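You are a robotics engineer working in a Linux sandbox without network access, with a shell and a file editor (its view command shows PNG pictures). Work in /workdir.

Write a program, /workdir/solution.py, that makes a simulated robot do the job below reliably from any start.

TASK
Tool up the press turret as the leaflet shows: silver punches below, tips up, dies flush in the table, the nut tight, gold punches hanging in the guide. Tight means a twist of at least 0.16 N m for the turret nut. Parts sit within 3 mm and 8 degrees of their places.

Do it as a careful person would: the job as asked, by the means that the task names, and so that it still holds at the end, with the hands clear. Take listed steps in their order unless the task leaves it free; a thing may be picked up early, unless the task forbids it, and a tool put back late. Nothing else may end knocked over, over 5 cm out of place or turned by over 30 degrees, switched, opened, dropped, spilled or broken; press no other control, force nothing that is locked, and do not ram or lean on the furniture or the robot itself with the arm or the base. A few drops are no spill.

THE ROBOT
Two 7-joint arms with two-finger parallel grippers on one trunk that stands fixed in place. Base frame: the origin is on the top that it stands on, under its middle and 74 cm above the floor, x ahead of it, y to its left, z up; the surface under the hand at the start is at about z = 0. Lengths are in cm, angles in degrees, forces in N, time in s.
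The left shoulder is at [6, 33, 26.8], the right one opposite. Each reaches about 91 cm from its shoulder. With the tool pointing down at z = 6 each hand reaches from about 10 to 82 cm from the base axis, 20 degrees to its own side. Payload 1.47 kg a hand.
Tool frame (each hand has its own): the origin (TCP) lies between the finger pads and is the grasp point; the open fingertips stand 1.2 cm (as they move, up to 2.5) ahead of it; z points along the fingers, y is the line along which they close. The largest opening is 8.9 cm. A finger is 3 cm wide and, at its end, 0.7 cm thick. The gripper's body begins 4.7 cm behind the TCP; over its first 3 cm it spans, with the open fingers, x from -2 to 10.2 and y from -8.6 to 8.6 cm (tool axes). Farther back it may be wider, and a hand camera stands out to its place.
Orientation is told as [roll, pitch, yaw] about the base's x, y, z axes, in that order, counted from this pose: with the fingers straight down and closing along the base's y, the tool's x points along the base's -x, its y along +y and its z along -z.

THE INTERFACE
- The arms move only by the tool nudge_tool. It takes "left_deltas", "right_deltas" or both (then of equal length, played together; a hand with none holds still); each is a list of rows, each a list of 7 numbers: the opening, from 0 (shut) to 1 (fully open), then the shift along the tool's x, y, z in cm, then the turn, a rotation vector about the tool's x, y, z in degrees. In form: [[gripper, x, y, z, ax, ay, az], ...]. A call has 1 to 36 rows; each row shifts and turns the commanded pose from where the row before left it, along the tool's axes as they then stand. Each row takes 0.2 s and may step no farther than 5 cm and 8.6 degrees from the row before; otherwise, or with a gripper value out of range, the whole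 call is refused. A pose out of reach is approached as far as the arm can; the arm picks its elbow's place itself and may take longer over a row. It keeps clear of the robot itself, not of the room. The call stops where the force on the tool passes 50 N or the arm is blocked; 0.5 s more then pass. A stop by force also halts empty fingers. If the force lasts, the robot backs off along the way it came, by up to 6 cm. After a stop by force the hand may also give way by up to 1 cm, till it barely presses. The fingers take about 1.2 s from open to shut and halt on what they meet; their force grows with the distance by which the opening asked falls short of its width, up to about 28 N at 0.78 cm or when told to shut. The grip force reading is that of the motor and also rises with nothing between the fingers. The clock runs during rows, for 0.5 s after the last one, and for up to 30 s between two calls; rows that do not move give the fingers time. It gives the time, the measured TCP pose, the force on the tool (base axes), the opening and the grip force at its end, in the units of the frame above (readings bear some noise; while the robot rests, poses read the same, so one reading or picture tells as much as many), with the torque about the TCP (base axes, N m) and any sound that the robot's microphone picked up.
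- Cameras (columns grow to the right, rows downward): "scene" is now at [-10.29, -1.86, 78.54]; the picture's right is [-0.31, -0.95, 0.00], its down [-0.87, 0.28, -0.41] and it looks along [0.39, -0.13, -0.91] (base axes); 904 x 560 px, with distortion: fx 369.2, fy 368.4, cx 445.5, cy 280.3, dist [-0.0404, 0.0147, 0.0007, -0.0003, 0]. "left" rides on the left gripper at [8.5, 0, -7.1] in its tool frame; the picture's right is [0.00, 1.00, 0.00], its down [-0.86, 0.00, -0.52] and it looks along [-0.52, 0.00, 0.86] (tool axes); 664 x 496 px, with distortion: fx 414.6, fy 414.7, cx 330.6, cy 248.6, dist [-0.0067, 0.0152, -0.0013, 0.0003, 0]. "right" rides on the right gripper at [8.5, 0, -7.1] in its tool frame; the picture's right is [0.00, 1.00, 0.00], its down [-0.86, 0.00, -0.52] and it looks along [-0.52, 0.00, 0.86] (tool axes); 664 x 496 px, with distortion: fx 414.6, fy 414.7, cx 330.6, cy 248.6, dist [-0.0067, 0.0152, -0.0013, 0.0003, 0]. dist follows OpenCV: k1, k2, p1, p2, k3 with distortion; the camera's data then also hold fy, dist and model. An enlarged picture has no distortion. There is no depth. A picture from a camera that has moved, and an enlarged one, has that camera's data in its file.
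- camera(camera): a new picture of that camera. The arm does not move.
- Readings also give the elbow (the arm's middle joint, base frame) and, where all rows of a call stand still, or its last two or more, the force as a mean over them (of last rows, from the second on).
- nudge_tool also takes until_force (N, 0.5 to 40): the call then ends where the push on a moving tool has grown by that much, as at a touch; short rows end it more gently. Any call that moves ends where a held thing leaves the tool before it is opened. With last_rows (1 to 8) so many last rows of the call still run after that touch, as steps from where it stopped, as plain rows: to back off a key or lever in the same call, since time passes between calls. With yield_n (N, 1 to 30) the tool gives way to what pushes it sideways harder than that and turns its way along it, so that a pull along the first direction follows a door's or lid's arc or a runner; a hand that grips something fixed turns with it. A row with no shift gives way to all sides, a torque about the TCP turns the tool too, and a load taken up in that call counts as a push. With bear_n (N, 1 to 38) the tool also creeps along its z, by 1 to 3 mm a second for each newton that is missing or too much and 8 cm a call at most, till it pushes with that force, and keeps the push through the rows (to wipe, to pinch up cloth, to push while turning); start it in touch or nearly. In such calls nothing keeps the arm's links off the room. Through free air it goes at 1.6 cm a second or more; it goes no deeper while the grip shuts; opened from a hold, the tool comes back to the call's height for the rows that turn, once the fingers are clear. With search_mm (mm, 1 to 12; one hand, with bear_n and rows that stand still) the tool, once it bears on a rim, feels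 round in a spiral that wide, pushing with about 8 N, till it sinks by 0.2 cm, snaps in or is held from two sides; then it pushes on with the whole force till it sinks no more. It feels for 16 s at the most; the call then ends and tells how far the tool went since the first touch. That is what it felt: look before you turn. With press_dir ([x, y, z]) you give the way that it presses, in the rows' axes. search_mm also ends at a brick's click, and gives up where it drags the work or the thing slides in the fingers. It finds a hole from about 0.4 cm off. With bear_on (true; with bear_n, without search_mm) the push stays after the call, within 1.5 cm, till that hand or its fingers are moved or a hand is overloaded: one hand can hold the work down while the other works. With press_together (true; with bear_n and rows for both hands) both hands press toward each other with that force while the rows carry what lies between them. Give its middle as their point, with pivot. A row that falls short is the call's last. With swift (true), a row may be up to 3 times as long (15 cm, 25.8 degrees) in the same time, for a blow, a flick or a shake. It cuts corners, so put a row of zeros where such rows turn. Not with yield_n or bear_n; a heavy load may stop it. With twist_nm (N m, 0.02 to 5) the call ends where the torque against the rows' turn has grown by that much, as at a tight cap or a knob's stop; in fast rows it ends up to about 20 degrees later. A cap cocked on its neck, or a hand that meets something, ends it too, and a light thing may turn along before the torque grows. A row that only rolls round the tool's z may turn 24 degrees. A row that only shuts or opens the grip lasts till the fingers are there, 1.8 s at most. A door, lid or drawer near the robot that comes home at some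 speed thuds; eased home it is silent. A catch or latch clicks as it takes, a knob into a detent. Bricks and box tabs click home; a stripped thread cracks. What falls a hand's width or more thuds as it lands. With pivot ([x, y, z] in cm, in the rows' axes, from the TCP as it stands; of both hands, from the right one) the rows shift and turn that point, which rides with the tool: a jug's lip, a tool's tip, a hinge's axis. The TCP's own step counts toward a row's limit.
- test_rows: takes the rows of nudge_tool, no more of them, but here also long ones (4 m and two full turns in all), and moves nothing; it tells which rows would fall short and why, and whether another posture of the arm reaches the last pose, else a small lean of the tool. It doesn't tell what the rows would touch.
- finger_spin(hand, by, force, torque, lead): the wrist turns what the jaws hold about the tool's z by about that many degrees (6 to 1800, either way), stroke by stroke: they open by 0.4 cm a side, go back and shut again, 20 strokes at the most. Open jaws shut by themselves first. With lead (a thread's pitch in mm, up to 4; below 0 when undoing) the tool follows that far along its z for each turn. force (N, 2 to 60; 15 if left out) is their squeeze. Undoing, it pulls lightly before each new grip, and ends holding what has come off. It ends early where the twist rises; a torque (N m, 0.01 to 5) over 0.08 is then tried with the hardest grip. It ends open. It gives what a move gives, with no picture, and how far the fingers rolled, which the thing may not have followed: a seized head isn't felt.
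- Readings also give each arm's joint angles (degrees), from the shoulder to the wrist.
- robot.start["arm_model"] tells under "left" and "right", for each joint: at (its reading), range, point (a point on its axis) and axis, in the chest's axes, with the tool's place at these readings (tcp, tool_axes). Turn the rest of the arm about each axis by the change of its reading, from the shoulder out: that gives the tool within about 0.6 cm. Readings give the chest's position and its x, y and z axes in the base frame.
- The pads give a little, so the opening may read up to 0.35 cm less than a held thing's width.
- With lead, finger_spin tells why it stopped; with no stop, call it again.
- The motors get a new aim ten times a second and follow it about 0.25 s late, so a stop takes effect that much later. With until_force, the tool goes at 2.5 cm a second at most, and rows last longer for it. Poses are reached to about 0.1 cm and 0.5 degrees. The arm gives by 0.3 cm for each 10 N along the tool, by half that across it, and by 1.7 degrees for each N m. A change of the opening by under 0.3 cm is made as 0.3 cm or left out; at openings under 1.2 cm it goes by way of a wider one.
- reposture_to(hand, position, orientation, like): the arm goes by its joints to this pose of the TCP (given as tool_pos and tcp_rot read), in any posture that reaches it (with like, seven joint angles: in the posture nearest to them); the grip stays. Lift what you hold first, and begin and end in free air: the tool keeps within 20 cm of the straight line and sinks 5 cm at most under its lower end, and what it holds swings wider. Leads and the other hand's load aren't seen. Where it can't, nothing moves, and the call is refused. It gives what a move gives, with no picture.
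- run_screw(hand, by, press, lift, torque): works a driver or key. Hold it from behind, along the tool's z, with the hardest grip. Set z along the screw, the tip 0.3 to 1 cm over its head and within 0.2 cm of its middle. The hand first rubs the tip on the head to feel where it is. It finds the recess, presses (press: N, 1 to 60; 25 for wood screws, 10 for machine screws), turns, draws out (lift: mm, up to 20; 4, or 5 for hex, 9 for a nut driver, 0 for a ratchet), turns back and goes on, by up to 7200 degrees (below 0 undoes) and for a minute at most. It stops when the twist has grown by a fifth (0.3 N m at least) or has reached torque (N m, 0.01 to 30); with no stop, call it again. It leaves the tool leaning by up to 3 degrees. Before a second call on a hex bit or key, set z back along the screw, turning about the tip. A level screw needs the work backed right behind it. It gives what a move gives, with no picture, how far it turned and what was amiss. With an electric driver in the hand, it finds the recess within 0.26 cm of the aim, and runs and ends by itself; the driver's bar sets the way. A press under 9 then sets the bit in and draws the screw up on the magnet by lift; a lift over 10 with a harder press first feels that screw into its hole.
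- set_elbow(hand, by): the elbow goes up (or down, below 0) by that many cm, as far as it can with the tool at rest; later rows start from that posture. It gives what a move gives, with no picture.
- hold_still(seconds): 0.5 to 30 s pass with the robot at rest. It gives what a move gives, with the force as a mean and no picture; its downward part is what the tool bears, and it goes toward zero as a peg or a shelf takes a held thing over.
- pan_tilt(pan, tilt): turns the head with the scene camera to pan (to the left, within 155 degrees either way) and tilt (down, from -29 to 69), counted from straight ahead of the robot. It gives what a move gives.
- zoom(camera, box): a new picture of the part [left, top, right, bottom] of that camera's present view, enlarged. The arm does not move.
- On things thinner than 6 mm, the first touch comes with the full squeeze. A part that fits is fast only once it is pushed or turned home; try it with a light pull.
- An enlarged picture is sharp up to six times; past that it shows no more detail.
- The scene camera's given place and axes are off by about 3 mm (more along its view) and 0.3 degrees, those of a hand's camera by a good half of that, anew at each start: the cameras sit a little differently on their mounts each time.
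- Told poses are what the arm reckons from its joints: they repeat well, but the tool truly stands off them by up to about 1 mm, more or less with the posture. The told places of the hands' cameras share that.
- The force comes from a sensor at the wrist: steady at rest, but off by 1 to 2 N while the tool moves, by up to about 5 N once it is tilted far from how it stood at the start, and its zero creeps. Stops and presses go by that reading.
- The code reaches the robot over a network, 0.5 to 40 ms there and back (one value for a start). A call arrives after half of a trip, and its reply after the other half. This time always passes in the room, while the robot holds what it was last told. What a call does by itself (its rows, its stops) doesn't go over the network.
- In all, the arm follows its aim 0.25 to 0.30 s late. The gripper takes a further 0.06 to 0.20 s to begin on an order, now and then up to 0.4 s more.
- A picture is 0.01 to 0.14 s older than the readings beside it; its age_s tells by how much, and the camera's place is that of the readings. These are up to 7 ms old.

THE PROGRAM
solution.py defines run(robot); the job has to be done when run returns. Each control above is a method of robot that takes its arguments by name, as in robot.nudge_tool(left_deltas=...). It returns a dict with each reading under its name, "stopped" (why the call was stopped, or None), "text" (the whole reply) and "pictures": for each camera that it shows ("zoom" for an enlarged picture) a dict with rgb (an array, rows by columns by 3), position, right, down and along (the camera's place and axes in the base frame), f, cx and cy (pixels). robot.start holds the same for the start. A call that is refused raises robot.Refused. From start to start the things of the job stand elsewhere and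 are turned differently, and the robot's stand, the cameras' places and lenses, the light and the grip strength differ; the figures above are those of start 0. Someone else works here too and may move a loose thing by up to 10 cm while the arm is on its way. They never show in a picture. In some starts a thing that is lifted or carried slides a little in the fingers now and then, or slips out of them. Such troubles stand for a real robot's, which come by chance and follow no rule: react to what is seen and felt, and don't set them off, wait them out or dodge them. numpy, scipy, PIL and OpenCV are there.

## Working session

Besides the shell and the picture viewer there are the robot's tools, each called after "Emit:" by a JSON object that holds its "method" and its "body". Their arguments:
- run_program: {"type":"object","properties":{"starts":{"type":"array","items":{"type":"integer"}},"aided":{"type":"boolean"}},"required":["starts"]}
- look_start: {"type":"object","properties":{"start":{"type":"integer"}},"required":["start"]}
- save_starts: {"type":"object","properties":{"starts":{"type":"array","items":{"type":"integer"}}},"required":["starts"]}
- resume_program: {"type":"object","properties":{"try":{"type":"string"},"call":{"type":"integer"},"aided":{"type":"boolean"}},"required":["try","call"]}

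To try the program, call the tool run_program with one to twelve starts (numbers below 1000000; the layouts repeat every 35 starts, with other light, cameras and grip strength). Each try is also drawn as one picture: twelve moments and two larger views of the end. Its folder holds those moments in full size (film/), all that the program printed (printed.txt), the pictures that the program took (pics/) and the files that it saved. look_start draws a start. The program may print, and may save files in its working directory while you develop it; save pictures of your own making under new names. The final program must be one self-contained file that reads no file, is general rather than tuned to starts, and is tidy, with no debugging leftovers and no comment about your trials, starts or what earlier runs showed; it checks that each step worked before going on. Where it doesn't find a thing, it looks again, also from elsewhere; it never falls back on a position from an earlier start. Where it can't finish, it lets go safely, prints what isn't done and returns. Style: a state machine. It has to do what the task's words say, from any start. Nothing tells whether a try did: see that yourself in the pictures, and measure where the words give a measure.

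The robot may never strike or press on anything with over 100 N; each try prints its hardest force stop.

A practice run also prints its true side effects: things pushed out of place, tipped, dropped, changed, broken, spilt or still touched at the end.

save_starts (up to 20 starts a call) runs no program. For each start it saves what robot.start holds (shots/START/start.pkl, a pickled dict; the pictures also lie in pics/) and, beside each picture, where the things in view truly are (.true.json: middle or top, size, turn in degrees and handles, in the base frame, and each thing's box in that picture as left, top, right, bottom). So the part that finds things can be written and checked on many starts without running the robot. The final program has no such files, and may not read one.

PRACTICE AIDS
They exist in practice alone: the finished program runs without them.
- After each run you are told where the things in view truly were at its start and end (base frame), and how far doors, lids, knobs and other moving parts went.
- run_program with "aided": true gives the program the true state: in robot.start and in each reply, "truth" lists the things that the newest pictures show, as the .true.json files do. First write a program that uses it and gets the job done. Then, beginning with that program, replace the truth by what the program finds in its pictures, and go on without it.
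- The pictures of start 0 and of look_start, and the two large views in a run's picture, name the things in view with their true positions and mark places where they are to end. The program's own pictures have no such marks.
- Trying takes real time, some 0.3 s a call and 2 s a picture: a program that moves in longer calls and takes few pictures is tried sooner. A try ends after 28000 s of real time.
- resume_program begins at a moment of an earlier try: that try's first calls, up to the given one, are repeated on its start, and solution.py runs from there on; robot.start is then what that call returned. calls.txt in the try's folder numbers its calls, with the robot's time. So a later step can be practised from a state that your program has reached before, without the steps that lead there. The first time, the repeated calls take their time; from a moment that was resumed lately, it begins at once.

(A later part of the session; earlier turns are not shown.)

```bash
cd /workdir; cat src/p3_vision.py src/p4_arm.py src/p5_room.py
```

```text
# ---------------------------------------------------------------------------------------------------------------------
# Pictures, and the fitting of shapes to their edges
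# ---------------------------------------------------------------------------------------------------------------------

CHANCE = 0.5
NARROW = (0.12, 0.08, 0.05, 0.03, 0.02, 0.02)           # how far off a fit looks for edges, round by round
WIDE = (0.25, 0.18, *NARROW)


def sample(image, uv):
    """The image's values at an array of pixels (rows by columns by 2); zero outside it."""
    uv = np.ascontiguousarray(uv, np.float32)
    return np.concatenate([cv2.remap(image, uv[row:row + 30000], None, cv2.INTER_LINEAR) for row in range(0, len(uv), 30000)])


def warmth(colours, against=2):
    """How far red outweighs blue, or the other given channel."""
    red, other = (colours[..., channel].astype(np.float32) + 12 for channel in (0, against))
    return (red - other) / (red + other)


class Camera:
    """One camera.  `fix` corrects its mount, and `offset` the place that its arm reckons with."""

    def __init__(self, name, picture):
        self.name = name
        self.size = np.array(picture["rgb"].shape[1::-1])
        self.f, self.centre = picture["f"], np.array([picture["cx"], picture["cy"]])
        self.fix, self.offset = np.eye(4), np.zeros(3)


def told_pose(picture):
    pose = shift(picture["position"])
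    u, _, vt = np.linalg.svd(np.array([picture["right"], picture["down"], picture["along"]]).T)
    pose[:3, :3] = u @ vt
    return pose


class View:
    """An enlarged picture and its edges.  Edge directions are kept as doubled angles, so that they have no sign."""

    def __init__(self, camera, picture, boxes=()):
        self.camera, self.rgb, self.told = camera, picture["rgb"], told_pose(picture)
        self.f, self.centre = picture["f"], np.array([picture["cx"], picture["cy"]])
        self.size = np.array(self.rgb.shape[1::-1])
        smooth = cv2.GaussianBlur(np.sqrt(self.rgb.astype(np.float32) + 12) * 24, (0, 0), 1.1)
        gx, gy = (cv2.Sobel(smooth, cv2.CV_32F, dx, 1 - dx, scale=0.125) for dx in (1, 0))
        doubled = cv2.GaussianBlur(np.dstack([(gx * gx - gy * gy).mean(axis=2), 2 * (gx * gy).mean(axis=2)]), (0, 0), 0.9)
        self.steepness = np.sqrt(np.hypot(doubled[..., 0], doubled[..., 1])) + 1e-6
        self.direction = doubled / self.steepness[..., None] ** 2
        self.faint = max(0.7, 2.5 * float(np.percentile(self.steepness[::4, ::4], 35)))
        self.depth = self._depth_of(boxes)
        self.fields = {}

    @property
    def pose(self):
        return shift(self.camera.offset) @ self.told @ self.camera.fix

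    def _depth_of(self, boxes):
        """A coarse depth picture of the boxes [(pose, low corner, high corner)] that stand in the camera's way."""
        u, v = np.meshgrid(np.arange(0, self.size[0], 4), np.arange(0, self.size[1], 4))
        rays = np.dstack([(u - self.centre[0]) / self.f, (v - self.centre[1]) / self.f, np.ones(u.shape)])
        depth = np.full(u.shape, 1e3, np.float32)
        for pose, low, high in boxes:
            eye = inverse(pose) @ self.pose
            slopes = rays @ eye[:3, :3].T + 1e-9
            a, b = (low - eye[:3, 3]) / slopes, (high - eye[:3, 3]) / slopes
            near, far = np.minimum(a, b).max(axis=2), np.maximum(a, b).min(axis=2)
            depth = np.where((near < far) & (near > 0), np.minimum(depth, near), depth).astype(np.float32)
        return depth

    def pixels(self, points):
        local = place(inverse(self.pose), points)
        depth = np.maximum(local[..., 2], 0.1)
        return self.f * local[..., :2] / depth[..., None] + self.centre, depth

    def shows(self, uv, depth):
        inside = np.all((uv > 4) & (uv < self.size - 5), axis=-1)
        cell = np.clip(uv / 4 + 0.5, 0, np.array(self.depth.shape[::-1]) - 1).astype(int)
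        return inside & (depth < self.depth[cell[..., 1], cell[..., 0]] + 0.1)

    def on_level(self, uv, z):
        """Where the rays through these pixels meet the level z."""
        rays = np.c_[(np.atleast_2d(uv) - self.centre) / self.f, np.ones(len(np.atleast_2d(uv)))] @ self.pose[:3, :3].T
        return self.pose[:3, 3] + rays * ((z - self.pose[2, 3]) / np.minimum(rays[:, 2:], -1e-3))

    def strength(self, steepness):
        return steepness ** 4 / (steepness ** 4 + self.faint ** 4)

    def thinned(self):
        half = 0.5 * np.arctan2(self.direction[..., 1], self.direction[..., 0])
        across = np.dstack([np.cos(half), np.sin(half)])
        uv = np.dstack(np.meshgrid(np.arange(self.size[0]), np.arange(self.size[1])))
        crest = (self.steepness >= sample(self.steepness, uv + across)) & (self.steepness > sample(self.steepness, uv - across))
        return self.direction * (crest * self.strength(self.steepness))[..., None]

    def field(self, blur):
        """For each of 12 directions, one below the other: how far an edge within `blur` pixels outdoes the others there."""
        reach = max(1, round(blur))
        if reach not in self.fields:
            disc = cv2.getStructuringElement(cv2.MORPH_ELLIPSE, (2 * reach + 1,) * 2)
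            strength = np.hypot(self.thinned[..., 0], self.thinned[..., 1])
            near = np.array([cv2.dilate(np.clip((self.thinned @ towards(30 * k)[:2].astype(np.float32) - 0.5 * strength) / 0.4,
                                                0, strength), disc) for k in range(12)])
            self.fields = {reach: cv2.GaussianBlur(np.vstack(near - CHANCE * near.mean(axis=0)), (0, 0), 0.4 * reach)}
        return self.fields[reach]

    def looks(self):
        """For each pixel of a picture of the floor: how rich in edges its surroundings are, and their warmest and coldest hue."""
        scale = self.f / self.pose[2, 3]
        plain = np.hypot(self.thinned[..., 0], self.thinned[..., 1]) * np.clip(self.steepness / self.faint / 2 - 1, 0, 1)
        hue = warmth(cv2.GaussianBlur(self.rgb, (0, 0), 0.08 * scale))
        return np.dstack([cv2.GaussianBlur(plain, (0, 0), scale) * scale, cv2.dilate(hue, np.ones((int(scale),) * 2)),
                          cv2.erode(hue, np.ones((int(0.55 * scale),) * 2))]).astype(np.float32)

    def drawn(self, shape, pose, spacing):
        """The shape's edges as seen from here: points (base frame), their pixels, depths and normals in the picture."""
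        points, tangents = shape.edges(place(inverse(pose), self.pose[:3, 3]), spacing)
        points = place(pose, points)
        uv, depth = self.pixels(points)
        along = self.pixels(points + 0.01 * tangents @ pose[:3, :3].T)[0] - uv
        normals = along[:, ::-1] * (1, -1) / (np.linalg.norm(along, axis=1, keepdims=True) + 1e-12)
        return points, uv, depth, normals

    def nearest_edges(self, uv, normals, reach):
        """For each pixel, the offset along its normal of the likeliest edge within reach, and how sure that is."""
        count = int(min(24, math.ceil(2.5 * reach + 1)))
        step = (2.5 * reach + 1) / count
        offsets = step * np.arange(-count, count + 1)
        probes = uv[:, None] + normals[:, None] * offsets[:, None]
        steep = sample(self.steepness, probes)
        parallel = np.einsum("nkc,nc->nk", sample(self.direction, probes), doubled_angle(normals))
        before, here, after = steep[:, :-2], steep[:, 1:-1], steep[:, 2:]
        sure = ((here >= before) & (here > after)) * self.strength(here) * np.clip((parallel[:, 1:-1] - 0.5) / 0.35, 0, 1)
        crest = offsets[1:-1] + step * np.clip(0.5 * (before - after) / np.minimum(before - 2 * here + after, -1e-6), -1, 1)
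        sure = sure * np.exp(-0.5 * (crest / reach) ** 2)
        best = np.arange(len(uv)), sure.argmax(axis=1)
        return crest[best], sure[best]


def doubled_angle(normals):
    return np.c_[normals[:, 0] ** 2 - normals[:, 1] ** 2, 2 * normals[:, 0] * normals[:, 1]]


def sweep(shape, pose, offsets, views, blur, patch=1e3):
    """How well the shape, moved from the pose by each of the offsets, lies on the edges of the views (0 to 1).

    It is drawn anew for each square patch of offsets.  Views from one place count as one, and the poorest place is left
    out, as something may stand in its way.
    """
    places, patches = {}, np.round(offsets[:, :2] / patch) @ (1000, 1)
    for view in views:
        uv, depth = view.pixels(place(pose, shape.length / 2 * Z) + offsets)
        margin = 0.6 * max(shape.length, 2 * shape.radius) * view.f / depth[:, None]
        in_view = np.flatnonzero(np.all((uv > -margin) & (uv < view.size + margin), axis=1) & (depth > 3))
        to_camera = inverse(view.pose)
        for number in np.unique(patches[in_view]):
            near = in_view[patches[in_view] == number]
            middle = offsets[near].mean(axis=0)
            points, _, _, normals = view.drawn(shape, shift(middle) @ pose, max(shape.spacing, min(0.6, 3 * blur)))
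            if not len(points):
                continue
            local = (place(to_camera, points) + ((offsets[near] - middle) @ to_camera[:3, :3].T)[:, None]).astype(np.float32)
            uv = local[..., :2] * (np.float32(view.f) / np.maximum(local[..., 2:], 0.1)) + view.centre.astype(np.float32)
            shown = view.shows(uv, local[..., 2])
            uv[..., 1] += view.size[1] * (np.round(np.arctan2(normals[:, 1], normals[:, 0]) * 12 / np.pi) % 12).astype(np.float32)
            votes = sample(view.field(blur * view.f / np.median(depth[in_view])), uv)
            total = places.setdefault(tuple(np.round(view.told[:3, 3] / 2)), np.zeros((2, len(offsets))))
            total[:, near] += np.array([(votes * shown).sum(axis=1), shown.sum(axis=1)]) / len(points)
    if not places:
        return np.zeros(len(offsets))
    votes, shares = np.array(list(places.values())).transpose(1, 0, 2)
    scores = -np.sort(-np.where(shares > 0.5, votes / np.maximum(shares, 0.8), -1), axis=0)
    counts = (shares > 0.5).sum(axis=0)
    kept = np.arange(len(scores))[:, None] < np.where(counts > 2, counts - 1, counts)
    return (scores * kept).sum(axis=0) / (kept.sum(axis=0) + 0.25)


@dataclass
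class Fit:
    pose: np.ndarray
    score: float                                        # the share of the shape's edges that were found
    core: float                                         # the same for the edges near its axis: a tip's or a bore's


def fit(shape, pose, views, slack, reaches=NARROW, prior=None, cameras=()):
    """Moves the shape onto the edges of the views, looking for them ever nearer by.

    `slack` tells how far it may be off the prior pose along and about the prior's axes.  The mounts of the given
    cameras are corrected along with it.
    """
    prior = pose if prior is None else prior
    slack = np.array(slack, float)
    if shape.round:
        slack[5] = 0.01
    spread = np.concatenate([slack] + [[0.2, 0.2, 0.5, 0.2, 0.2, 0.2]] * len(cameras))
    for reach in reaches:
        errors = [inverse(prior) @ pose] + [camera.fix for camera in cameras]
        information = np.diag(spread ** -2.0)
        pull = -np.concatenate([np.r_[error[:3, 3], turn_of(error)] for error in errors]) / spread ** 2
        found, drawn = np.zeros((2, 2))
        for view in views:
            points, uv, depth, normals = view.drawn(shape, pose, shape.spacing)
            shown = view.shows(uv, depth)
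            if shown.sum() < 6:
                continue
            points, uv, depth, normals = points[shown], uv[shown], depth[shown], normals[shown]
            pixel = depth / view.f
            offsets, sure = view.nearest_edges(uv, normals, max(1.0, reach / np.median(pixel)))
            core = np.linalg.norm(place(inverse(pose), points)[:, :2], axis=1) < 0.62
            found += sure.sum(), sure[core].sum()
            drawn += len(sure), core.sum()
            across = np.c_[normals, -np.sum(normals * (uv - view.centre), axis=1) / view.f] @ view.pose[:3, :3].T
            rows = np.zeros((len(points), len(spread)))
            movers = [(0, placed(prior, pose[:3, 3]), 1.0)]
            if view.camera in cameras:
                movers.append((6 + 6 * cameras.index(view.camera), view.pose, -1.0))
            for column, frame, sign in movers:
                rows[:, column:column + 3] = sign * across @ frame[:3, :3]
                rows[:, column + 3:column + 6] = sign * np.radians(np.cross(points - frame[:3, 3], across)) @ frame[:3, :3]
            weights = sure / (0.03 ** 2 + (1.5 * pixel) ** 2)
            information += rows.T @ (rows * weights[:, None])
            pull += rows.T @ (weights * offsets * pixel)
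        step = np.linalg.solve(information, pull)
        axes = prior[:3, :3]
        pose = placed(turn(axes @ step[3:6]) @ pose, pose[:3, 3] + axes @ step[:3])
        for k, camera in enumerate(cameras, 1):
            camera.fix = camera.fix @ shift(step[6 * k:6 * k + 3]) @ turn(step[6 * k + 3:6 * k + 6])
    return Fit(pose, *(found / np.maximum(drawn, (20, 10))))


def grid(half_x, half_y, step, half_z=0.0):
    axes = [np.arange(-round(half / step), round(half / step) + 1) * step for half in (half_x, half_y, half_z)]
    return np.stack(np.meshgrid(*axes, indexing="ij"), axis=-1).reshape(-1, 3)


def snap(shape, poses, views, offsets, blur):
    """That one of the poses, moved by that one of the offsets, which suits the views best."""
    scores = np.array([sweep(shape, pose, offsets, views, blur) for pose in poses])
    which, where = np.unravel_index(scores.argmax(), scores.shape)
    return shift(offsets[where]) @ poses[which]


# ---------------------------------------------------------------------------------------------------------------------
# The arm and the gripper
# ---------------------------------------------------------------------------------------------------------------------

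FULL_OPENING = 8.9


def fingertip(opening):
    """How far the fingertips stand ahead of the TCP: the fingers swing on links."""
    return 2.52 - 5.5 + math.sqrt(5.5 ** 2 - ((opening - 1.9) / 2) ** 2)


def finger_boxes(opening):
    tip, inner = fingertip(opening), opening / 2
    boxes = []
    for half_x, y0, y1, back, front in ((1.5, 0, 0.75, 5.0, 0), (1.05, 0.75, 1.4, 4.3, 1.15), (1.45, 0, 1.8, 6.5, 4.1),
                                        (0.7, 1.8, 3.0, 6.5, 5.0), (0.7, 1.0, 5.1, 9.5, 6.3)):
        boxes.append((np.array([-half_x, inner + y0, tip - back]), np.array([half_x, inner + y1, tip - front])))
        boxes.append((np.array([-half_x, -inner - y1, tip - back]), np.array([half_x, -inner - y0, tip - front])))
    return boxes


BODY_BOXES = [((-2.1, -5.1, -7.6), (2.4, 5.1, -4.7)), ((-3.0, -5.1, -11.0), (3.0, 5.1, -7.6)),
              ((-3.8, -5.1, -18.0), (3.8, 5.3, -11.0)), ((-6.0, -3.0, -12.5), (-3.0, 3.0, -8.1)),
              ((3.0, -0.8, -12.5), (8.0, 0.8, -8.8)), ((7.4, -1.8, -10.4), (10.3, 1.8, -6.4))]
CORNER_SIGNS = np.array(list(itertools.product((-1, 1), repeat=3)))
LINK_RADIUS = 6.0
WRIST = 22.0                                            # from the TCP back to the wrist


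@functools.lru_cache(maxsize=64)
def hand_boxes(opening):
    """The middles, half sizes and corners of boxes that cover the gripper, in the tool's frame."""
    low, high = np.array(finger_boxes(opening) + BODY_BOXES, np.float32).transpose(1, 0, 2)
    middles, halves = (low + high) / 2, (high - low) / 2
    return middles, halves, (middles[:, None] + halves[:, None] * CORNER_SIGNS).reshape(-1, 3)


class Arm:
    """The kinematics of one arm."""

    def __init__(self, model, chest):
        self.zero, self.limits = np.array(model["at"]), np.array(model["range"])
        self.points, self.axes = place(chest, model["point"]), np.array(model["axis"]) @ chest[:3, :3].T
        self.tool = shift(model["tcp"])
        self.tool[:3, :3] = Rotation.from_matrix(np.array(model["tool_axes"]).T).as_matrix()
        self.tool = chest @ self.tool
        self.shoulder = self.points[0]

    def forward(self, joints):
        """The tool's pose, and a point and the axis of each joint."""
        pose, points, axes = np.eye(4), np.empty((7, 3)), np.empty((7, 3))
        for k, degrees in enumerate(joints - self.zero):
            points[k], axes[k] = place(pose, self.points[k]), pose[:3, :3] @ self.axes[k]
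            link = turn(self.axes[k], degrees)
            link[:3, 3] = self.points[k] - link[:3, :3] @ self.points[k]
            pose = pose @ link
        return pose @ self.tool, points, axes

    def solve(self, goal, joints, rounds=25):
        """The joint angles nearest to the given ones that put the tool at the goal, or None."""
        for _ in range(rounds):
            pose, points, axes = self.forward(joints)
            error = np.r_[goal[:3, 3] - pose[:3, 3], 25 * cv2.Rodrigues(goal[:3, :3] @ pose[:3, :3].T)[0].ravel()]
            if np.abs(error).max() < 0.15:
                return joints
            jacobian = np.c_[np.cross(axes, pose[:3, 3] - points), 25 * axes].T
            step = np.degrees(jacobian.T @ np.linalg.solve(jacobian @ jacobian.T + 4 * np.eye(6), error))
            joints = np.clip(joints + step / max(1, np.abs(step).max() / 25), *self.limits.T)
        return None

    def posture(self, goal):
        """The elbow-up posture for the goal, or None where it is out of reach."""
        bearing = heading(goal[:3, 3] - WRIST * goal[:3, 2] - self.shoulder)
        joints = np.array([bearing * np.sign(self.axes[0, 2]), 0, 0, 100, 0, 80, 0.0])
        pose, _, axes = self.forward(joints)
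        spin = np.dot(turn_of(aligned(goal, pose[:3, 2]) @ inverse(pose)), axes[6])
        for last in (spin, spin - math.copysign(360, spin)):
            joints[6] = np.clip(last, *self.limits[6])
            solved = self.solve(goal, joints)
            if solved is not None or abs(spin) < 130:
                return solved
        return None

    def strain(self, joints):
        """Zero for an easy posture; 1 and more close to a joint's limit, at full stretch or with a straight wrist."""
        room = np.minimum(joints - self.limits[:, 0], self.limits[:, 1] - joints)
        room[3] = min(room[3] + 4, joints[3] - 26)
        room[4] = min(room[4], 100 - abs(joints[4]))
        room[5] = min(room[5], joints[5] - 4)
        return float(np.sum(np.maximum(0, (26 - room) / 18) ** 2))

    def balls(self, joints):
        """The middles of balls, of LINK_RADIUS, that cover the wrist and the forearm."""
        pose, points, _ = self.forward(joints)
        heel = pose[:3, 3] - 23 * pose[:3, 2]
        return np.array([pose[:3, 3] - 19 * pose[:3, 2], heel, (heel + points[4]) / 2,
                         *(points[4] + t * (points[3] - points[4]) for t in (0, 0.2, 0.4, 0.7, 1))])


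# ---------------------------------------------------------------------------------------------------------------------
# What stands where, and how near the robot comes to it
# ---------------------------------------------------------------------------------------------------------------------

@dataclass(eq=False)
class Thing:
    shape: Shape
    pose: np.ndarray
    margin: float = 0.1                                 # by how much it may stand off that pose

    @property
    def middle(self):
        return place(self.pose, self.shape.length / 2 * Z)

    def gap(self, points):
        return self.shape.gap(place(inverse(self.pose), points))


class Room:
    def __init__(self, shoulders):
        self.robot_parts = [Thing(PEDESTAL, shift(x, y, 0), 0.8) for x, y, _ in shoulders] + [Thing(MAST, np.eye(4), 0.8)]
        self.mat = self.hub = self.leaflet = None
        self.loose, self.fitted, self.heaps = [], [], []

    def holders(self):
        return [Thing(shape, self.mat.pose @ at) for shape, at in HOLDERS]

    def beyond_mat(self, points):
        """How far the points are outside the mat, seen from above; below zero they are over it."""
        return (np.abs(place(inverse(self.mat.pose), points)[..., :2]) - MAT_HALF).max(axis=-1)

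    def floor(self, points):
        """The height of what lies under the points: the bench, the mat or the turret's topmost disc."""
        disc = max(thing.pose[2, 3] + DISC_TOPS[thing.shape] for thing in (self.hub, *self.fitted) if thing.shape in DISC_TOPS)
        over_turret = np.linalg.norm(points[..., :2] - self.hub.pose[:2, 3], axis=-1) < 5.2
        return np.where(over_turret, disc, np.where(self.beyond_mat(points) < 0, MAT_TOP, 0.0))

    def height_over_floor(self, shape, pose):
        points = place(pose, shape.skin)
        return float(np.min(points[:, 2] - self.floor(points)))

    def obstacles(self, without=()):
        things = [self.hub, self.leaflet, *self.holders(), *self.heaps, *self.loose, *self.fitted]
        return Obstacles([thing for thing in things if thing is not None and thing not in without])

    def fingers_over_floor(self, tool, opening):
        """The least height of the gripper over the mat or the bench, while it shuts from this opening."""
        corners = place(tool, np.vstack([hand_boxes(round(width, 1))[2] for width in (opening, min(opening, 2.0))]))
        height = np.min(corners[:, 2] - np.maximum(self.floor(corners), MAT_TOP * (self.beyond_mat(corners) < 0.15)))
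        if corners[:, 2].min() < MAT_TOP + 0.3:
            height = min(height, Obstacles([self.mat]).to_gripper(tool, opening) + self.mat.margin)
        return float(height)


class Obstacles:
    """Things as a cloud of points.  All distances to it are cut off at FAR."""
    FAR = 3.0

    def __init__(self, things):
        self.points = np.vstack([place(thing.pose, thing.shape.skin) for thing in things]).astype(np.float32)
        self.margins = np.concatenate([np.full(len(thing.shape.skin), thing.margin, np.float32) for thing in things])

    def above(self, z):
        high = self.points[:, 2] > z
        self.points, self.margins = self.points[high], self.margins[high]
        return self

    def near(self, pose, low, high):
        local = (self.points - pose[:3, 3].astype(np.float32)) @ pose[:3, :3].astype(np.float32)
        inside = np.all((local > np.subtract(low, self.FAR)) & (local < np.add(high, self.FAR)), axis=1)
        return local[inside], self.margins[inside]

    def to_gripper(self, tool, opening):
        middles, halves, corners = hand_boxes(round(opening, 1))
        points, margins = self.near(tool, corners.min(axis=0), corners.max(axis=0))
        outside = np.maximum(np.abs(points[:, None] - middles) - halves, 0)
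        return float(np.min(np.sqrt(np.einsum("nkc,nkc->nk", outside, outside).min(axis=1)) - margins, initial=self.FAR))

    def to_part(self, shape, pose):
        points, margins = self.near(pose, (-shape.radius, -shape.radius, 0), (shape.radius, shape.radius, shape.length))
        return float(np.min(shape.gap(points) - margins, initial=self.FAR))

    def to_links(self, balls):
        high = self.points[:, 2] > balls[:, 2].min() - LINK_RADIUS - self.FAR
        gaps = np.linalg.norm(self.points[high, None] - balls.astype(np.float32), axis=2).min(axis=1) - self.margins[high]
        return float(np.min(gaps - LINK_RADIUS, initial=self.FAR))
```

```bash
cd /workdir; cat src/p6_hand.py src/p7_rig.py
```

```text
# ---------------------------------------------------------------------------------------------------------------------
# Moving a hand and taking pictures
# ---------------------------------------------------------------------------------------------------------------------

class Setback(Exception):
    """A step did not work out."""


class NoWay(Setback):
    """The arm cannot get to a pose; it has not moved."""


def tool_pose(position, yaw, tilt=0.0):
    """The fingers down, and the camera looking towards the yaw; the tilt lifts the camera's side of the hand."""
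    return shift(position) @ turn(Z, yaw) @ DOWN @ turn(Y, tilt)


def attitude(tool):
    """The tool's yaw, and the rotation vector that leans it from there."""
    plumb = aligned(tool, -Z)
    return heading(-plumb[:3, 0]), turn_of(tool @ inverse(plumb))


def enlarged(robot, camera, box, boxes=()):
    box = np.clip(np.ravel(box), 0, np.tile(camera.size, 2))
    return View(camera, robot.zoom(camera=camera.name, box=[float(edge) for edge in box])["pictures"]["zoom"], boxes)


def box_around(camera, pose, points, most=6.0):
    """The box round these points in the picture of a camera at this pose, for an enlargement of `most` at the most."""
    local = place(inverse(pose), points)
    uv = np.clip(camera.f * local[:, :2] / np.maximum(local[:, 2:], 1.0) + camera.centre, 0, camera.size)
    half = camera.size / 2 * max(1 / most, *(np.ptp(uv, axis=0) / camera.size))
    middle = np.clip((uv.min(axis=0) + uv.max(axis=0)) / 2, half, camera.size - half)
    return [middle - half, middle + half]


def surroundings(shape, pose, margin, top=None):
    """Points that enclose the shape, or its part below `top`, with a margin."""
    return place(pose, np.vstack([circle(0, 0, shape.radius + margin, z, 1.0)[0]
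                                  for z in (-margin, (shape.length if top is None else top) + margin)]))


class Hand:
    """One arm with its gripper and camera.  Every move is reckoned from the measured pose."""

    def __init__(self, robot, side):
        start = robot.start
        chest = shift(start["chest position"])
        chest[:3, :3] = Rotation.from_matrix(np.array(start["chest axes"]).T).as_matrix()
        self.robot, self.side, self.sign = robot, side, 1 if side == "left" else -1
        self.arm = Arm(start["arm_model"][side], chest)
        self.camera = Camera(side, start["pictures"][side])
        self.note(start)
        self.mount = inverse(self.pose) @ told_pose(start["pictures"][side])
        self.opening = FULL_OPENING
        self.barred = []                                # poses that the arm has turned out not to reach
        self.parking = tool_pose(self.arm.shoulder + (17, 27 * self.sign, 12), 180 + 58 * self.sign)

    def note(self, reply):
        def read(name):
            return np.array(reply[f"{self.side}_{name}"], float)
        self.pose = shift(read("tool_pos") + self.camera.offset)
        self.pose[:3, :3] = Rotation.from_euler("xyz", read("tcp_rot"), degrees=True).as_matrix() @ DOWN[:3, :3]
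        self.joints, self.force, self.torque = read("joint angles"), read("contact_force"), read("ft_torque")
        self.width, self.stopped = float(read("width")), reply["stopped"]
        return reply

    def rows(self, poses, pace, swing=8.4, start=None):
        """Rows through the poses, of at most `pace` cm and `swing` degrees each."""
        rows, here = [], self.pose if start is None else start
        for pose in poses:
            step, spin = pose[:3, 3] - here[:3, 3], turn_of(inverse(here) @ pose)
            count = max(1, math.ceil(np.linalg.norm(step) / pace), math.ceil(np.linalg.norm(spin) / swing))
            for _ in range(count):
                rows.append([self.opening / FULL_OPENING, *(here[:3, :3].T @ step / count), *(spin / count)])
                here = shift(step / count) @ here @ turn(spin / count)
        return [[float(number) for number in row] for row in rows]

    def still(self, count):
        return [[self.opening / FULL_OPENING] + [0.0] * 6] * count

    def play(self, rows, **options):
        for first in range(0, len(rows), 36):
            reply = self.note(self.robot.nudge_tool(**{f"{self.side}_deltas": rows[first:first + 36]}, **options))
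            if self.stopped or "out of reach" in reply["text"]:
                break
        return reply

    def reaches(self, poses):
        """Whether the robot itself finds that the arm can go through the poses."""
        rows = self.rows(poses[::-1][::math.ceil(len(poses) / 36)][::-1], math.inf, math.inf)
        return "fall short" not in self.robot.test_rows(**{f"{self.side}_deltas": rows})["text"]

    def move(self, *poses, pace=4.5, rest=1):
        """Goes through the poses in free air."""
        self.play(self.rows(poses, pace) + self.still(rest))
        self.confirm(poses[-1])

    def confirm(self, pose):
        error = inverse(pose) @ self.pose
        if self.stopped or np.linalg.norm(error[:3, 3]) > 1.0 or np.linalg.norm(turn_of(error)) > 3:
            raise Setback(f"the {self.side} hand did not get through: {self.stopped or 'it fell short'}")

    def reposture(self, pose):
        """Goes to the pose by the joints, into the elbow-up posture."""
        angles = Rotation.from_matrix(pose[:3, :3] @ DOWN[:3, :3].T).as_euler("xyz", degrees=True)
        self.note(self.robot.reposture_to(hand=self.side, position=pose[:3, 3].tolist(), orientation=angles.tolist(),
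                                          like=self.arm.posture(pose).tolist()))
        self.confirm(pose)

    def settle(self, pose, tolerance):
        """Makes up for the joints' friction, till the tool is this near to the pose."""
        for _ in range(3):
            if np.linalg.norm(pose[:3, 3] - self.pose[:3, 3]) > tolerance:
                self.move(pose)

    def rise(self):
        """Goes straight up, to where the fingers are over everything on the mat."""
        self.play(self.rows([raised(self.pose, max(0.1, 25 - self.pose[2, 3]))], 2.5))

    def feel(self, pose, force, pace=0.3):
        """Goes towards the pose until the push has grown by the force; tells whether it touched something."""
        self.play(self.rows([pose], pace), until_force=force)
        return bool(self.stopped)

    def grip(self, opening):
        self.opening = float(np.clip(opening, 0, FULL_OPENING))
        self.play(self.still(1))

    def holds(self, width):
        return abs(self.width - width + 0.1) < 0.3

    def look(self, points, most=6.0):
        """An enlarged picture of the points."""
        return self.picture(box_around(self.camera, self.pose @ self.mount, points, most))

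    def picture(self, box):
        return enlarged(self.robot, self.camera, box, [(self.pose, *box) for box in finger_boxes(self.width)[:6]])

    def sweep_to(self, goal, joints):
        """Poses from here to the goal, on a straight line but for a bend round the shoulder; the wrist does not wind up."""
        ends = []
        for pose, angles in ((self.pose, self.joints), (goal, joints)):
            yaw, leaning = attitude(pose)
            wrist = pose[:3, 3] - WRIST * pose[:3, 2] - self.arm.shoulder
            winding = 180 + self.sign * angles[6]
            ends.append(np.r_[wrist, leaning, winding + wrap(yaw - heading(wrist) - winding)])
        change = ends[1] - ends[0]
        turning = abs(change[6] + wrap(heading(ends[1]) - heading(ends[0]))) + np.linalg.norm(change[3:6])
        nearest = min(25.0, *(math.hypot(*end[:2]) for end in ends))
        poses = []
        for t in np.linspace(0, 1, 2 + int(max(np.linalg.norm(change[:3]) / 3.8, turning / 7.5))):
            between = ends[0] + t * change
            between[:2] *= max(1, nearest / math.hypot(*between[:2]))
            axes = turn(between[3:6]) @ tool_pose(np.zeros(3), heading(between) + between[6])
            poses.append(placed(axes, self.arm.shoulder + between[:3] + WRIST * axes[:3, 2]))
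        return poses


# ---------------------------------------------------------------------------------------------------------------------
# The two hands in the room.  One works while the other waits at its side
# ---------------------------------------------------------------------------------------------------------------------

TRAVEL_ROOM = 1.6
TALLEST_PART = 8.0                                      # an empty hand travels over it, as things may have been moved


def crowding(gap):
    """How unwelcome a gap is: not at all from 1.5 cm on, and beyond measure under 2 mm."""
    return math.inf if gap < 0.2 else max(0.0, 1.5 - gap) ** 2 / (gap + 0.1)


def easiest(options):
    """Those of the options (effort, ...) that can be done, the easiest first."""
    return sorted((option for option in options if option[0] < 25), key=lambda option: option[0])


class Rig:
    def __init__(self, robot):
        self.robot = robot
        self.hands = [Hand(robot, side) for side in ("left", "right")]
        self.scene = Camera("scene", robot.start["pictures"]["scene"])
        self.room = Room([hand.arm.shoulder for hand in self.hands])
        self.own_parts = Obstacles(self.room.robot_parts)
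        self.working = None

    def unfold(self):
        """Takes both hands up and aside, whatever their postures."""
        for hand in self.hands:
            hand.play(hand.rows([placed(hand.pose, (*hand.pose[:2, 3], hand.parking[2, 3]))], 4.5))
        for hand in sorted(self.hands, key=lambda hand: flat_distance(hand.pose[:3, 3], hand.parking[:3, 3])):
            hand.reposture(hand.parking)

    def use(self, hand):
        if self.working not in (None, hand):
            self.travel(self.working, self.working.parking)
            if abs(self.working.joints[2]) > 45:
                self.working.reposture(self.working.parking)
        self.working = hand

    def route(self, hand, goal, load=None):
        """Straight up, across as low as things allow, and straight down: three lists of poses.

        The load is a thing with its pose in the tool's frame.
        """
        joints = hand.arm.posture(goal)
        if joints is None:
            raise NoWay(f"the {hand.side} hand cannot reach that far")
        across = hand.sweep_to(goal, joints)
        obstacles = self.room.obstacles()
        opening = hand.width if load else max(hand.width, hand.opening)

        def clear(tool):
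            room = obstacles.to_gripper(tool, opening), obstacles.to_links(tool[None, :3, 3] - WRIST * tool[:3, 2])
            if load:
                room += obstacles.to_part(load.shape, tool @ load.pose), load.shape.lowest(tool @ load.pose) - MAT_TOP
            return min(*room, place(tool, hand_boxes(2.0)[2])[:, 2].min() - (MAT_TOP if load else TALLEST_PART)) > TRAVEL_ROOM

        heights = []
        for pose in across:
            heights.append(pose[2, 3] + next((lift for lift in range(40) if clear(raised(pose, lift))), 0))
        heights = np.array([max(heights[max(0, k - 1):k + 2]) for k in range(len(heights))])
        heights = np.minimum(np.maximum.accumulate(heights), np.maximum.accumulate(heights[::-1])[::-1])
        across = [raised(pose, height - pose[2, 3]) for pose, height in zip(across, heights)]
        return across[:1], across[1:], [goal]

    def travel(self, hand, goal, load=None, onward=()):
        """Takes the hand to the goal, provided that the arm can go on from there through the onward poses."""
        self.use(hand)
        up, across, down = self.route(hand, goal, load)
        if not hand.reaches([*up, *across, *down, *onward]):
            hand.barred.append([goal, *onward][-1])
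            raise NoWay(f"the {hand.side} arm finds no way")
        rows = []
        for poses, start, pace in ((up, hand.pose, 3.0), (across, up[0], 4.9), (down, across[-1], 3.0)):
            if len(poses) > 1 or np.abs(poses[0] - start).max() > 0.01:
                rows += hand.rows(poses, pace, start=start) + hand.still(1)
        hand.play(rows + hand.still(1))
        hand.confirm(goal)

    def effort(self, hand, pose, obstacles):
        """How unwelcome the arm's posture is for this pose of the tool."""
        joints = hand.arm.posture(pose)
        if joints is None or any(np.abs(pose - other)[:3].max(axis=0) @ (3, 3, 3, 0.5) < 1.5 for other in hand.barred):
            return math.inf
        balls = hand.arm.balls(joints)
        room = min(obstacles.to_links(balls), balls[:, 2].min() - LINK_RADIUS - MAT_TOP)
        cramped = max(0.0, 2 - self.own_parts.to_links(balls)) ** 2 / 4 + crowding(self.own_parts.to_gripper(pose, 4.0))
        return hand.arm.strain(joints) + crowding(room - 0.5) + cramped + np.abs(joints - hand.joints).max() / 600

    def aim(self, point, yaws, slope, distance):
        """Brings a hand's camera to look at the point, at this slope from the vertical and towards one of the yaws."""
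        mount, obstacles, options = self.hands[0].mount, self.room.obstacles(), []
        for hand, yaw in itertools.product(self.hands, yaws):
            pose = tool_pose(np.zeros(3), yaw, angle_between(mount[:3, 2], Z) - slope)
            pose = placed(pose, point - place(pose @ mount, distance * Z))
            effort = self.effort(hand, pose, obstacles) + crowding(obstacles.to_gripper(pose, FULL_OPENING) - 1.5)
            options.append((effort + 0.5 * (hand is not self.working), hand, pose))
        for _, hand, pose in easiest(options)[:6]:
            hand.opening = FULL_OPENING
            with contextlib.suppress(NoWay):
                self.travel(hand, pose)
                return hand
        return None

    def look_down(self, point):
        """Pictures from straight above the point, which together fill a hand camera's view."""
        hand = self.aim(point, range(0, 360, 30), 0, 41)
        corners = itertools.product((0, 0.48), repeat=2) if hand else ()
        return [hand.picture(hand.camera.size * np.array([corner, np.add(corner, 0.52)])) for corner in corners]

    def look_round(self, point, radius, slope=18, distance=36):
        """Close pictures of what is within the radius of the point, from three sides."""
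        views = []
        for side in (0, 120, 240):
            hand = self.aim(point, range(side - 40, side + 41, 20), slope, distance)
            if hand:
                views.append(hand.look(point + radius * np.vstack([np.eye(3), -np.eye(3)])))
        return views
```

```bash
cd /workdir; cat src/p8_find.py
```

```text
# ---------------------------------------------------------------------------------------------------------------------
# Finding the fixtures and the parts
# ---------------------------------------------------------------------------------------------------------------------

WARM_PARTS = (UPPER, NUT, GUIDE)


def find_fixtures(rig, pan):
    """Finds the mat, the hub on it and the leaflet behind it with the scene camera."""
    rig.robot.pan_tilt(pan=pan, tilt=58)
    views = [enlarged(rig.robot, rig.scene, rig.scene.size * np.array([(0.18, 0.14), (0.82, 0.78)]))]
    pose = snap(MAT, [shift(35, 0, MAT_TOP) @ turn(Z, yaw) for yaw in range(-12, 13, 3)], views, grid(15, 40, 0.8), 0.6)
    mat = fit(MAT, pose, views, (2, 2, 0.01, 0.01, 0.01, 3), reaches=(0.8, 0.6, 0.4, 0.3, 0.2, 0.15))
    pose = snap(LEAFLET, [shift(-MAT_TOP * Z) @ mat.pose @ shift(MAT_HALF[0] + 8, 0, 0) @ turn(Z, yaw)
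                          for yaw in range(-12, 13, 2)], views, grid(9, 16, 0.6), 0.4)
    leaflet = fit(LEAFLET, pose, views, (1, 1, 0.01, 0.01, 0.01, 2), reaches=(0.5, 0.3, 0.2, 0.15))
    middle = place(mat.pose, [(x, y, z) for x in (-13, 13) for y in (-16, 16) for z in (0, 5)])
    views = [enlarged(rig.robot, rig.scene, box_around(rig.scene, views[0].told, middle))]
    pose = snap(HUB, [mat.pose @ turn(Z, yaw) for yaw in range(-90, -18, 9)], views, grid(10, 12, 0.25), 0.18)
    hub = fit(HUB, pose, views, (0.5, 0.5, 0.1, 0.1, 0.1, 6), reaches=(0.25, 0.15, 0.1, 0.08))
    if min(mat.score, hub.score, leaflet.score) < 0.15:
        raise Setback("the mat, the hub and the leaflet are not all in sight")
    room = rig.room
    room.mat, room.leaflet = Thing(MAT, mat.pose), Thing(LEAFLET, leaflet.pose, 1.0)
    room.hub = Thing(HUB, placed(aligned(hub.pose, Z), (*hub.pose[:2, 3], MAT_TOP)), 0.0)


def calibrate(rig, hand, first):
    """Corrects the hand's camera by the hub, seen all round from two heights.  The first hand tells where the hub is."""
    hub, views = rig.room.hub, []
    bearing = heading(hub.pose[:3, 3] - hand.arm.shoulder)
    for height, winding in ((37, 180), (37, 295), (24.5, 295), (24.5, 180), (24.5, 65), (37, 65)):
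        rig.travel(hand, tool_pose(hub.pose[:3, 3] + height * Z, bearing + winding))
        views.append(hand.look(surroundings(HUB, hub.pose, 0.9, top=5)))
    pose = snap(HUB, [hub.pose], views, grid(1.2, 1.2, 0.15), 0.2)
    seen = fit(HUB, pose, views, (0.5, 0.5, 0.001, 0.2, 0.2, 3), cameras=[hand.camera],
               reaches=(0.4, 0.3, 0.3, 0.2, 0.2, 0.15, 0.1, 0.07, 0.05, 0.03, 0.02, 0.02))
    if seen.score < 0.3:
        hand.camera.fix = np.eye(4)
        raise Setback(f"the {hand.side} camera does not make out the hub")
    if first:
        hub.pose = aligned(seen.pose, Z)
    else:
        hand.camera.offset = hub.pose[:3, 3] - seen.pose[:3, 3]
        hand.pose = shift(hand.camera.offset) @ hand.pose


def survey(rig, attempt):
    """Pictures of the whole work area from above; each attempt takes them from other places."""
    room, side = rig.room, (-1) ** attempt
    stops = [(1.5 - side * (7.5 + 2 * min(attempt, 3)) * (-1) ** k, y + 3 * (attempt % 3), 0)
             for k, y in enumerate((33, 20, 7, -7, -20, -34))]
    if rig.working and rig.working.pose[1, 3] < room.mat.pose[1, 3]:
        stops.reverse()
    groups = [group for group in (rig.look_down(place(room.mat.pose, stop)) for stop in stops) if group]
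    if len(groups) < 3:
        raise Setback("the hands do not get over the mat")
    views = register(room, groups)
    room.leaflet.pose = fit(LEAFLET, room.leaflet.pose, views, (0.7, 0.7, 0.01, 0.01, 0.01, 1), reaches=(0.6, 0.4, 0.2, 0.1)).pose
    places = floor_places(room, 2.5)
    places = places[room.beyond_mat(places) > 3]
    room.heaps = [Thing(HEAP, shift(spot), 1.5) for spot in places[looks_at(views, places + 3 * Z)[1] < blue_of(room, views)]]
    return views


def register(room, groups):
    """Fits the mat, and corrects the place of each group of views by it: an arm's reckoning varies with its posture."""
    views = [view for group in groups for view in group]
    for group in groups:
        camera = copy.copy(group[0].camera)
        camera.fix, camera.offset = np.eye(4), np.zeros(3)
        for view in group:
            view.told, view.camera = view.pose, camera
    room.mat.pose = fit(MAT, room.mat.pose, views, (1, 1, 0.001, 0.001, 0.001, 1), reaches=(0.8, 0.5, 0.3, 0.2)).pose
    fit(MAT, room.mat.pose, views, [0.001] * 6, reaches=(0.2, 0.1, 0.07, 0.05), cameras=[group[0].camera for group in groups])
    return views


def resting(shape, tilt, yaw):
    """The shape leaning by the tilt towards the yaw, with its middle over the origin and its lowest point at z = 0."""
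    pose = turn(Z, yaw) @ turn(Y, tilt) @ shift(0, 0, -shape.length / 2)
    return raised(pose, -shape.lowest(pose))


def ways_to_rest(shape, upright):
    """Groups of poses in which a part may be found: upright, or else in any other way."""
    if not shape.round:
        tilt, yaws = (0, [0]) if upright else (9, range(0, 360, 90))
        return [[resting(shape, tilt, yaw) @ turn(Z, spin) for yaw in yaws for spin in range(0, 72, 12)]]
    leanings = {0: 360} if upright else {LOWER: {92: 10, 180: 360}, UPPER: {88: 10, 180: 360}, DIE: {28: 45, 90: 20},
                                         NUT: {25: 45, 90: 20, 155: 45, 180: 360}}[shape]
    return [[resting(shape, tilt, yaw) for yaw in range(0, 360, step)] for tilt, step in leanings.items()]


def showing(views, point, margin):
    """Those of the views that hold the point or come within the margin of it."""
    def near(view):
        uv, depth = view.pixels(point)
        return np.all(np.abs(uv - view.size / 2) < view.size / 2 + margin * view.f / depth)
    return [view for view in views if near(view)]


def looks_at(views, points):
    """The median of what the views that show the points tell of their looks."""
    looks = np.full((len(views), len(points), 3), np.nan, np.float32)
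    for view, told in zip(views, looks):
        uv, depth = view.pixels(points)
        shown = view.shows(uv, depth)
        told[shown] = sample(view.looks, uv[:, None])[shown, 0]
    return np.sort(looks, axis=0)[np.isfinite(looks[..., 0]).sum(axis=0) // 2 % len(views), np.arange(len(points))].T


def blue_of(room, views):
    """The hue below which a place is as blue as the mat."""
    return np.nanmedian(looks_at(views, place(room.mat.pose, grid(*(MAT_HALF - 2), 2.0)))[2]) + 0.1


def floor_places(room, step):
    places = place(room.mat.pose, grid(*(MAT_HALF + (20, 22)), step))
    places[:, 2] = room.floor(places)
    return places


def likely_places(room, views, shape, height, step, upright):
    """The free places on the floor over which, at this height, the views show something of the part's colour."""
    places = floor_places(room, step)
    places = places[places[:, 2] <= MAT_TOP]
    busy, warmest, coldest = looks_at(views, places + height * Z)
    steely = (coldest > blue_of(room, views)) | (upright & (room.beyond_mat(places) < 2))
    places = places[(busy > 0.35) & (warmest > 0.1 if shape in WARM_PARTS else steely)]
    behind = place(inverse(room.leaflet.pose), places)
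    places = places[(behind[:, 0] < 0) | (np.abs(behind[:, 1]) > 22 + 0.5 * behind[:, 0])]
    for thing in (room.hub, *room.loose, *room.holders(), *room.robot_parts):
        places = places[thing.gap(places + 0.4 * Z) > min(0.7 * shape.radius, 0.35 * height) * (shape is not UPPER)]
    edge = places[np.abs(room.beyond_mat(places)) < 2.5] * (1, 1, 0) + MAT_TOP / 2 * Z
    held = [holder.pose[:3, 3] for holder in room.holders() if (holder.shape, shape) in ((RING, LOWER), (TUBE, UPPER))]
    return np.vstack([places, edge, *(held if upright else ())])


def has_its_colour(thing, views):
    shape, colours = thing.shape, [np.zeros((0, 3))]
    inside = np.vstack([circle(0, 0, 0.6 * np.interp(z, shape.heights, shape.radii), z, 1.0)[0]
                        for z in np.linspace(0.3, shape.length - 0.3, 8)]) if shape.round else circle(0, 0, 2.1, 2.0, 0.5)[0]
    for view in views:
        uv, depth = view.pixels(place(thing.pose, inside))
        colours.append(sample(view.rgb, uv[:, None])[view.shows(uv, depth), 0])
    colours = np.vstack(colours)
    return len(colours) > 0 and (np.percentile(warmth(colours), 75) > 0.12) == (shape in WARM_PARTS) and (
        np.median(warmth(colours, against=1)) > 0.17) == (shape is GUIDE)


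def likeness(shape, seen):
    """A steel part must show its tip or its bore as well, as the holders have rims like its own."""
    return math.sqrt(seen.score * min(seen.core, 1.3 * seen.score)) if shape in (LOWER, DIE) else seen.score


def sightings(shape, poses, places, views, count, sharpness):
    """(likeness, thing) for the likeliest among these poses and places of a part."""
    if not len(places):
        return
    scores = np.array([sweep(shape, pose, places, views, 0.15 if shape.round else 0.22, 8 if len(poses) == 1 else 16)
                       for pose in poses])
    for _ in range(count):
        which, where = np.unravel_index(scores.argmax(), scores.shape)
        alike = np.array([angle_between(pose[:3, 2], poses[which][:3, 2]) < 40 for pose in poses])
        scores[alike[:, None] & (np.linalg.norm(places[:, :2] - places[where, :2], axis=1) < 1.2)] = -1
        thing, tilting = Thing(shape, shift(places[where]) @ poses[which], 0.15), 1 if len(poses) == 1 else 8
        seen = fit(shape, thing.pose, showing(views, thing.middle, 4), (0.3, 0.3, 0.3, tilting, tilting, 6),
                   reaches=(0.2, 0.15, 0.1, 0.08, sharpness, sharpness))
        thing.pose = seen.pose
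        if has_its_colour(thing, views):
            yield likeness(shape, seen), thing


def overlap(one, other):
    heart = one.shape.skin[::3] * (0.6, 0.6, 0.9) + 0.05 * one.shape.length * Z
    return bool(np.any(other.gap(place(one.pose, heart)) == 0))


def can_be(room, thing):
    """Whether the thing rests on the floor, in a place that no other thing takes."""
    return -0.35 < room.height_over_floor(thing.shape, thing.pose) < 0.9 and not any(
        overlap(thing, other) or overlap(other, thing) for other in (room.hub, *room.fitted, *room.loose))


def part_near(room, views, point, reach, shapes):
    """The part of one of these shapes that close views show round the point, if any."""
    places, found = point * (1, 1, 0) + grid(reach, reach, 0.3), []
    floor = float(room.floor(point))
    places = np.vstack([places + height * Z for height in ([floor] if floor > MAT_TOP else (0, MAT_TOP / 2, MAT_TOP))])
    for shape in shapes if len(views) > 1 else ():
        for poses in ways_to_rest(shape, True) + ways_to_rest(shape, False):
            found += sightings(shape, poses, places, views, 3 if len(poses) > 1 or floor > MAT_TOP else 1, 0.07)
    score, thing = max((seen for seen in found if can_be(room, seen[1])), key=lambda seen: seen[0], default=(0, None))
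    return thing if score > 0.42 else None


def examine(rig, point, shapes):
    return part_near(rig.room, rig.look_round(point, 6.0), point, 2.4, shapes)


def spot_parts(rig, views, wanted):
    """Adds to the room's loose things till they are as many as wanted {shape: count}, or no more are to be seen."""
    room = rig.room

    def missing():
        return collections.Counter(wanted) - collections.Counter(thing.shape for thing in room.loose)

    for upright, sure, doubtful in ((True, 0.44, 0.36), (False, math.inf, 0.2)):
        found, examined = [], []
        for shape, count in missing().items():
            for poses in ways_to_rest(shape, upright):
                height = 1.8 * Thing(shape, poses[0]).middle[2] if shape.round else 2.5
                places = likely_places(room, views, shape, height, 0.3 if shape.round else 0.45, upright)
                found += sightings(shape, poses, places, views, count + (6 if shape.round else 1), 0.05)
        for score, thing in sorted(found, key=lambda seen: -seen[0]):
            if thing.shape not in missing() or any(overlap(thing, other) for other in room.loose):
                continue
            if score > sure and can_be(room, thing):
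                room.loose.append(thing)
            elif score > doubtful and len(examined) < 8 and all(flat_distance(thing.middle, point) > 2 for point in examined):
                examined.append(thing.middle)
                room.loose += filter(None, [examine(rig, thing.middle, missing())])
    return missing()


def between_fingers(pose):
    """A part's pose in the tool's frame, once the fingers have shut and pushed it to their middle."""
    pose = aligned(pose, unit(pose[:3, 2] * (1, 0, 1)))
    return placed(pose, pose[:3, 3] * (1, 0, 1))


def in_fingers(held, hand, views):
    """The fit of a held part: where it was taken, unless it is plain that it has slid or swung from there."""
    shape, pads = held.shape, shift(0, 0, 2.0)
    kept = fit(shape, hand.pose @ held.pose, views, (0.03, 0.03, 0.04, 0.3, 0.3, 3), reaches=WIDE)
    swings, spins = (range(-90, 91, 4), [0]) if shape.round else (range(-15, 16, 3), range(-8, 9, 4))
    poses = [hand.pose @ pads @ turn(Y, swing) @ inverse(pads) @ held.pose @ turn(Z, spin) for swing in swings for spin in spins]
    pose = snap(shape, poses, views, grid(1.2, 0, 0.1, 1.2) @ hand.pose[:3, :3].T, 0.08)
    slid = fit(shape, pose, views, (0.08, 0.08, 0.1, 1, 1, 2))
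    return slid if slid.score > kept.score + 0.04 else kept


def over_seat(kind, seat, views):
    """The part that the views show in or over this seat, and its height over it; None where there is none."""
    shape = upper_part(kind.shape, kind.sunk - 0.15) if kind.spots is STATIONS else kind.shape
    spins = [0] if shape.round else range(-6, 7, 3)
    pose = snap(shape, [seat @ turn(Z, spin) for spin in spins], views, np.outer(np.arange(0, kind.entry + 0.3, 0.1), Z), 0.1)
    seen = fit(shape, pose, views, (0.02, 0.02, 0.3, 0.3, 0.3, 3))
    if likeness(kind.shape, seen) < 0.3 or lean(seen.pose) > 8:
        return None, None
    return Thing(kind.shape, seen.pose), seen.pose[2, 3] - seat[2, 3]
```

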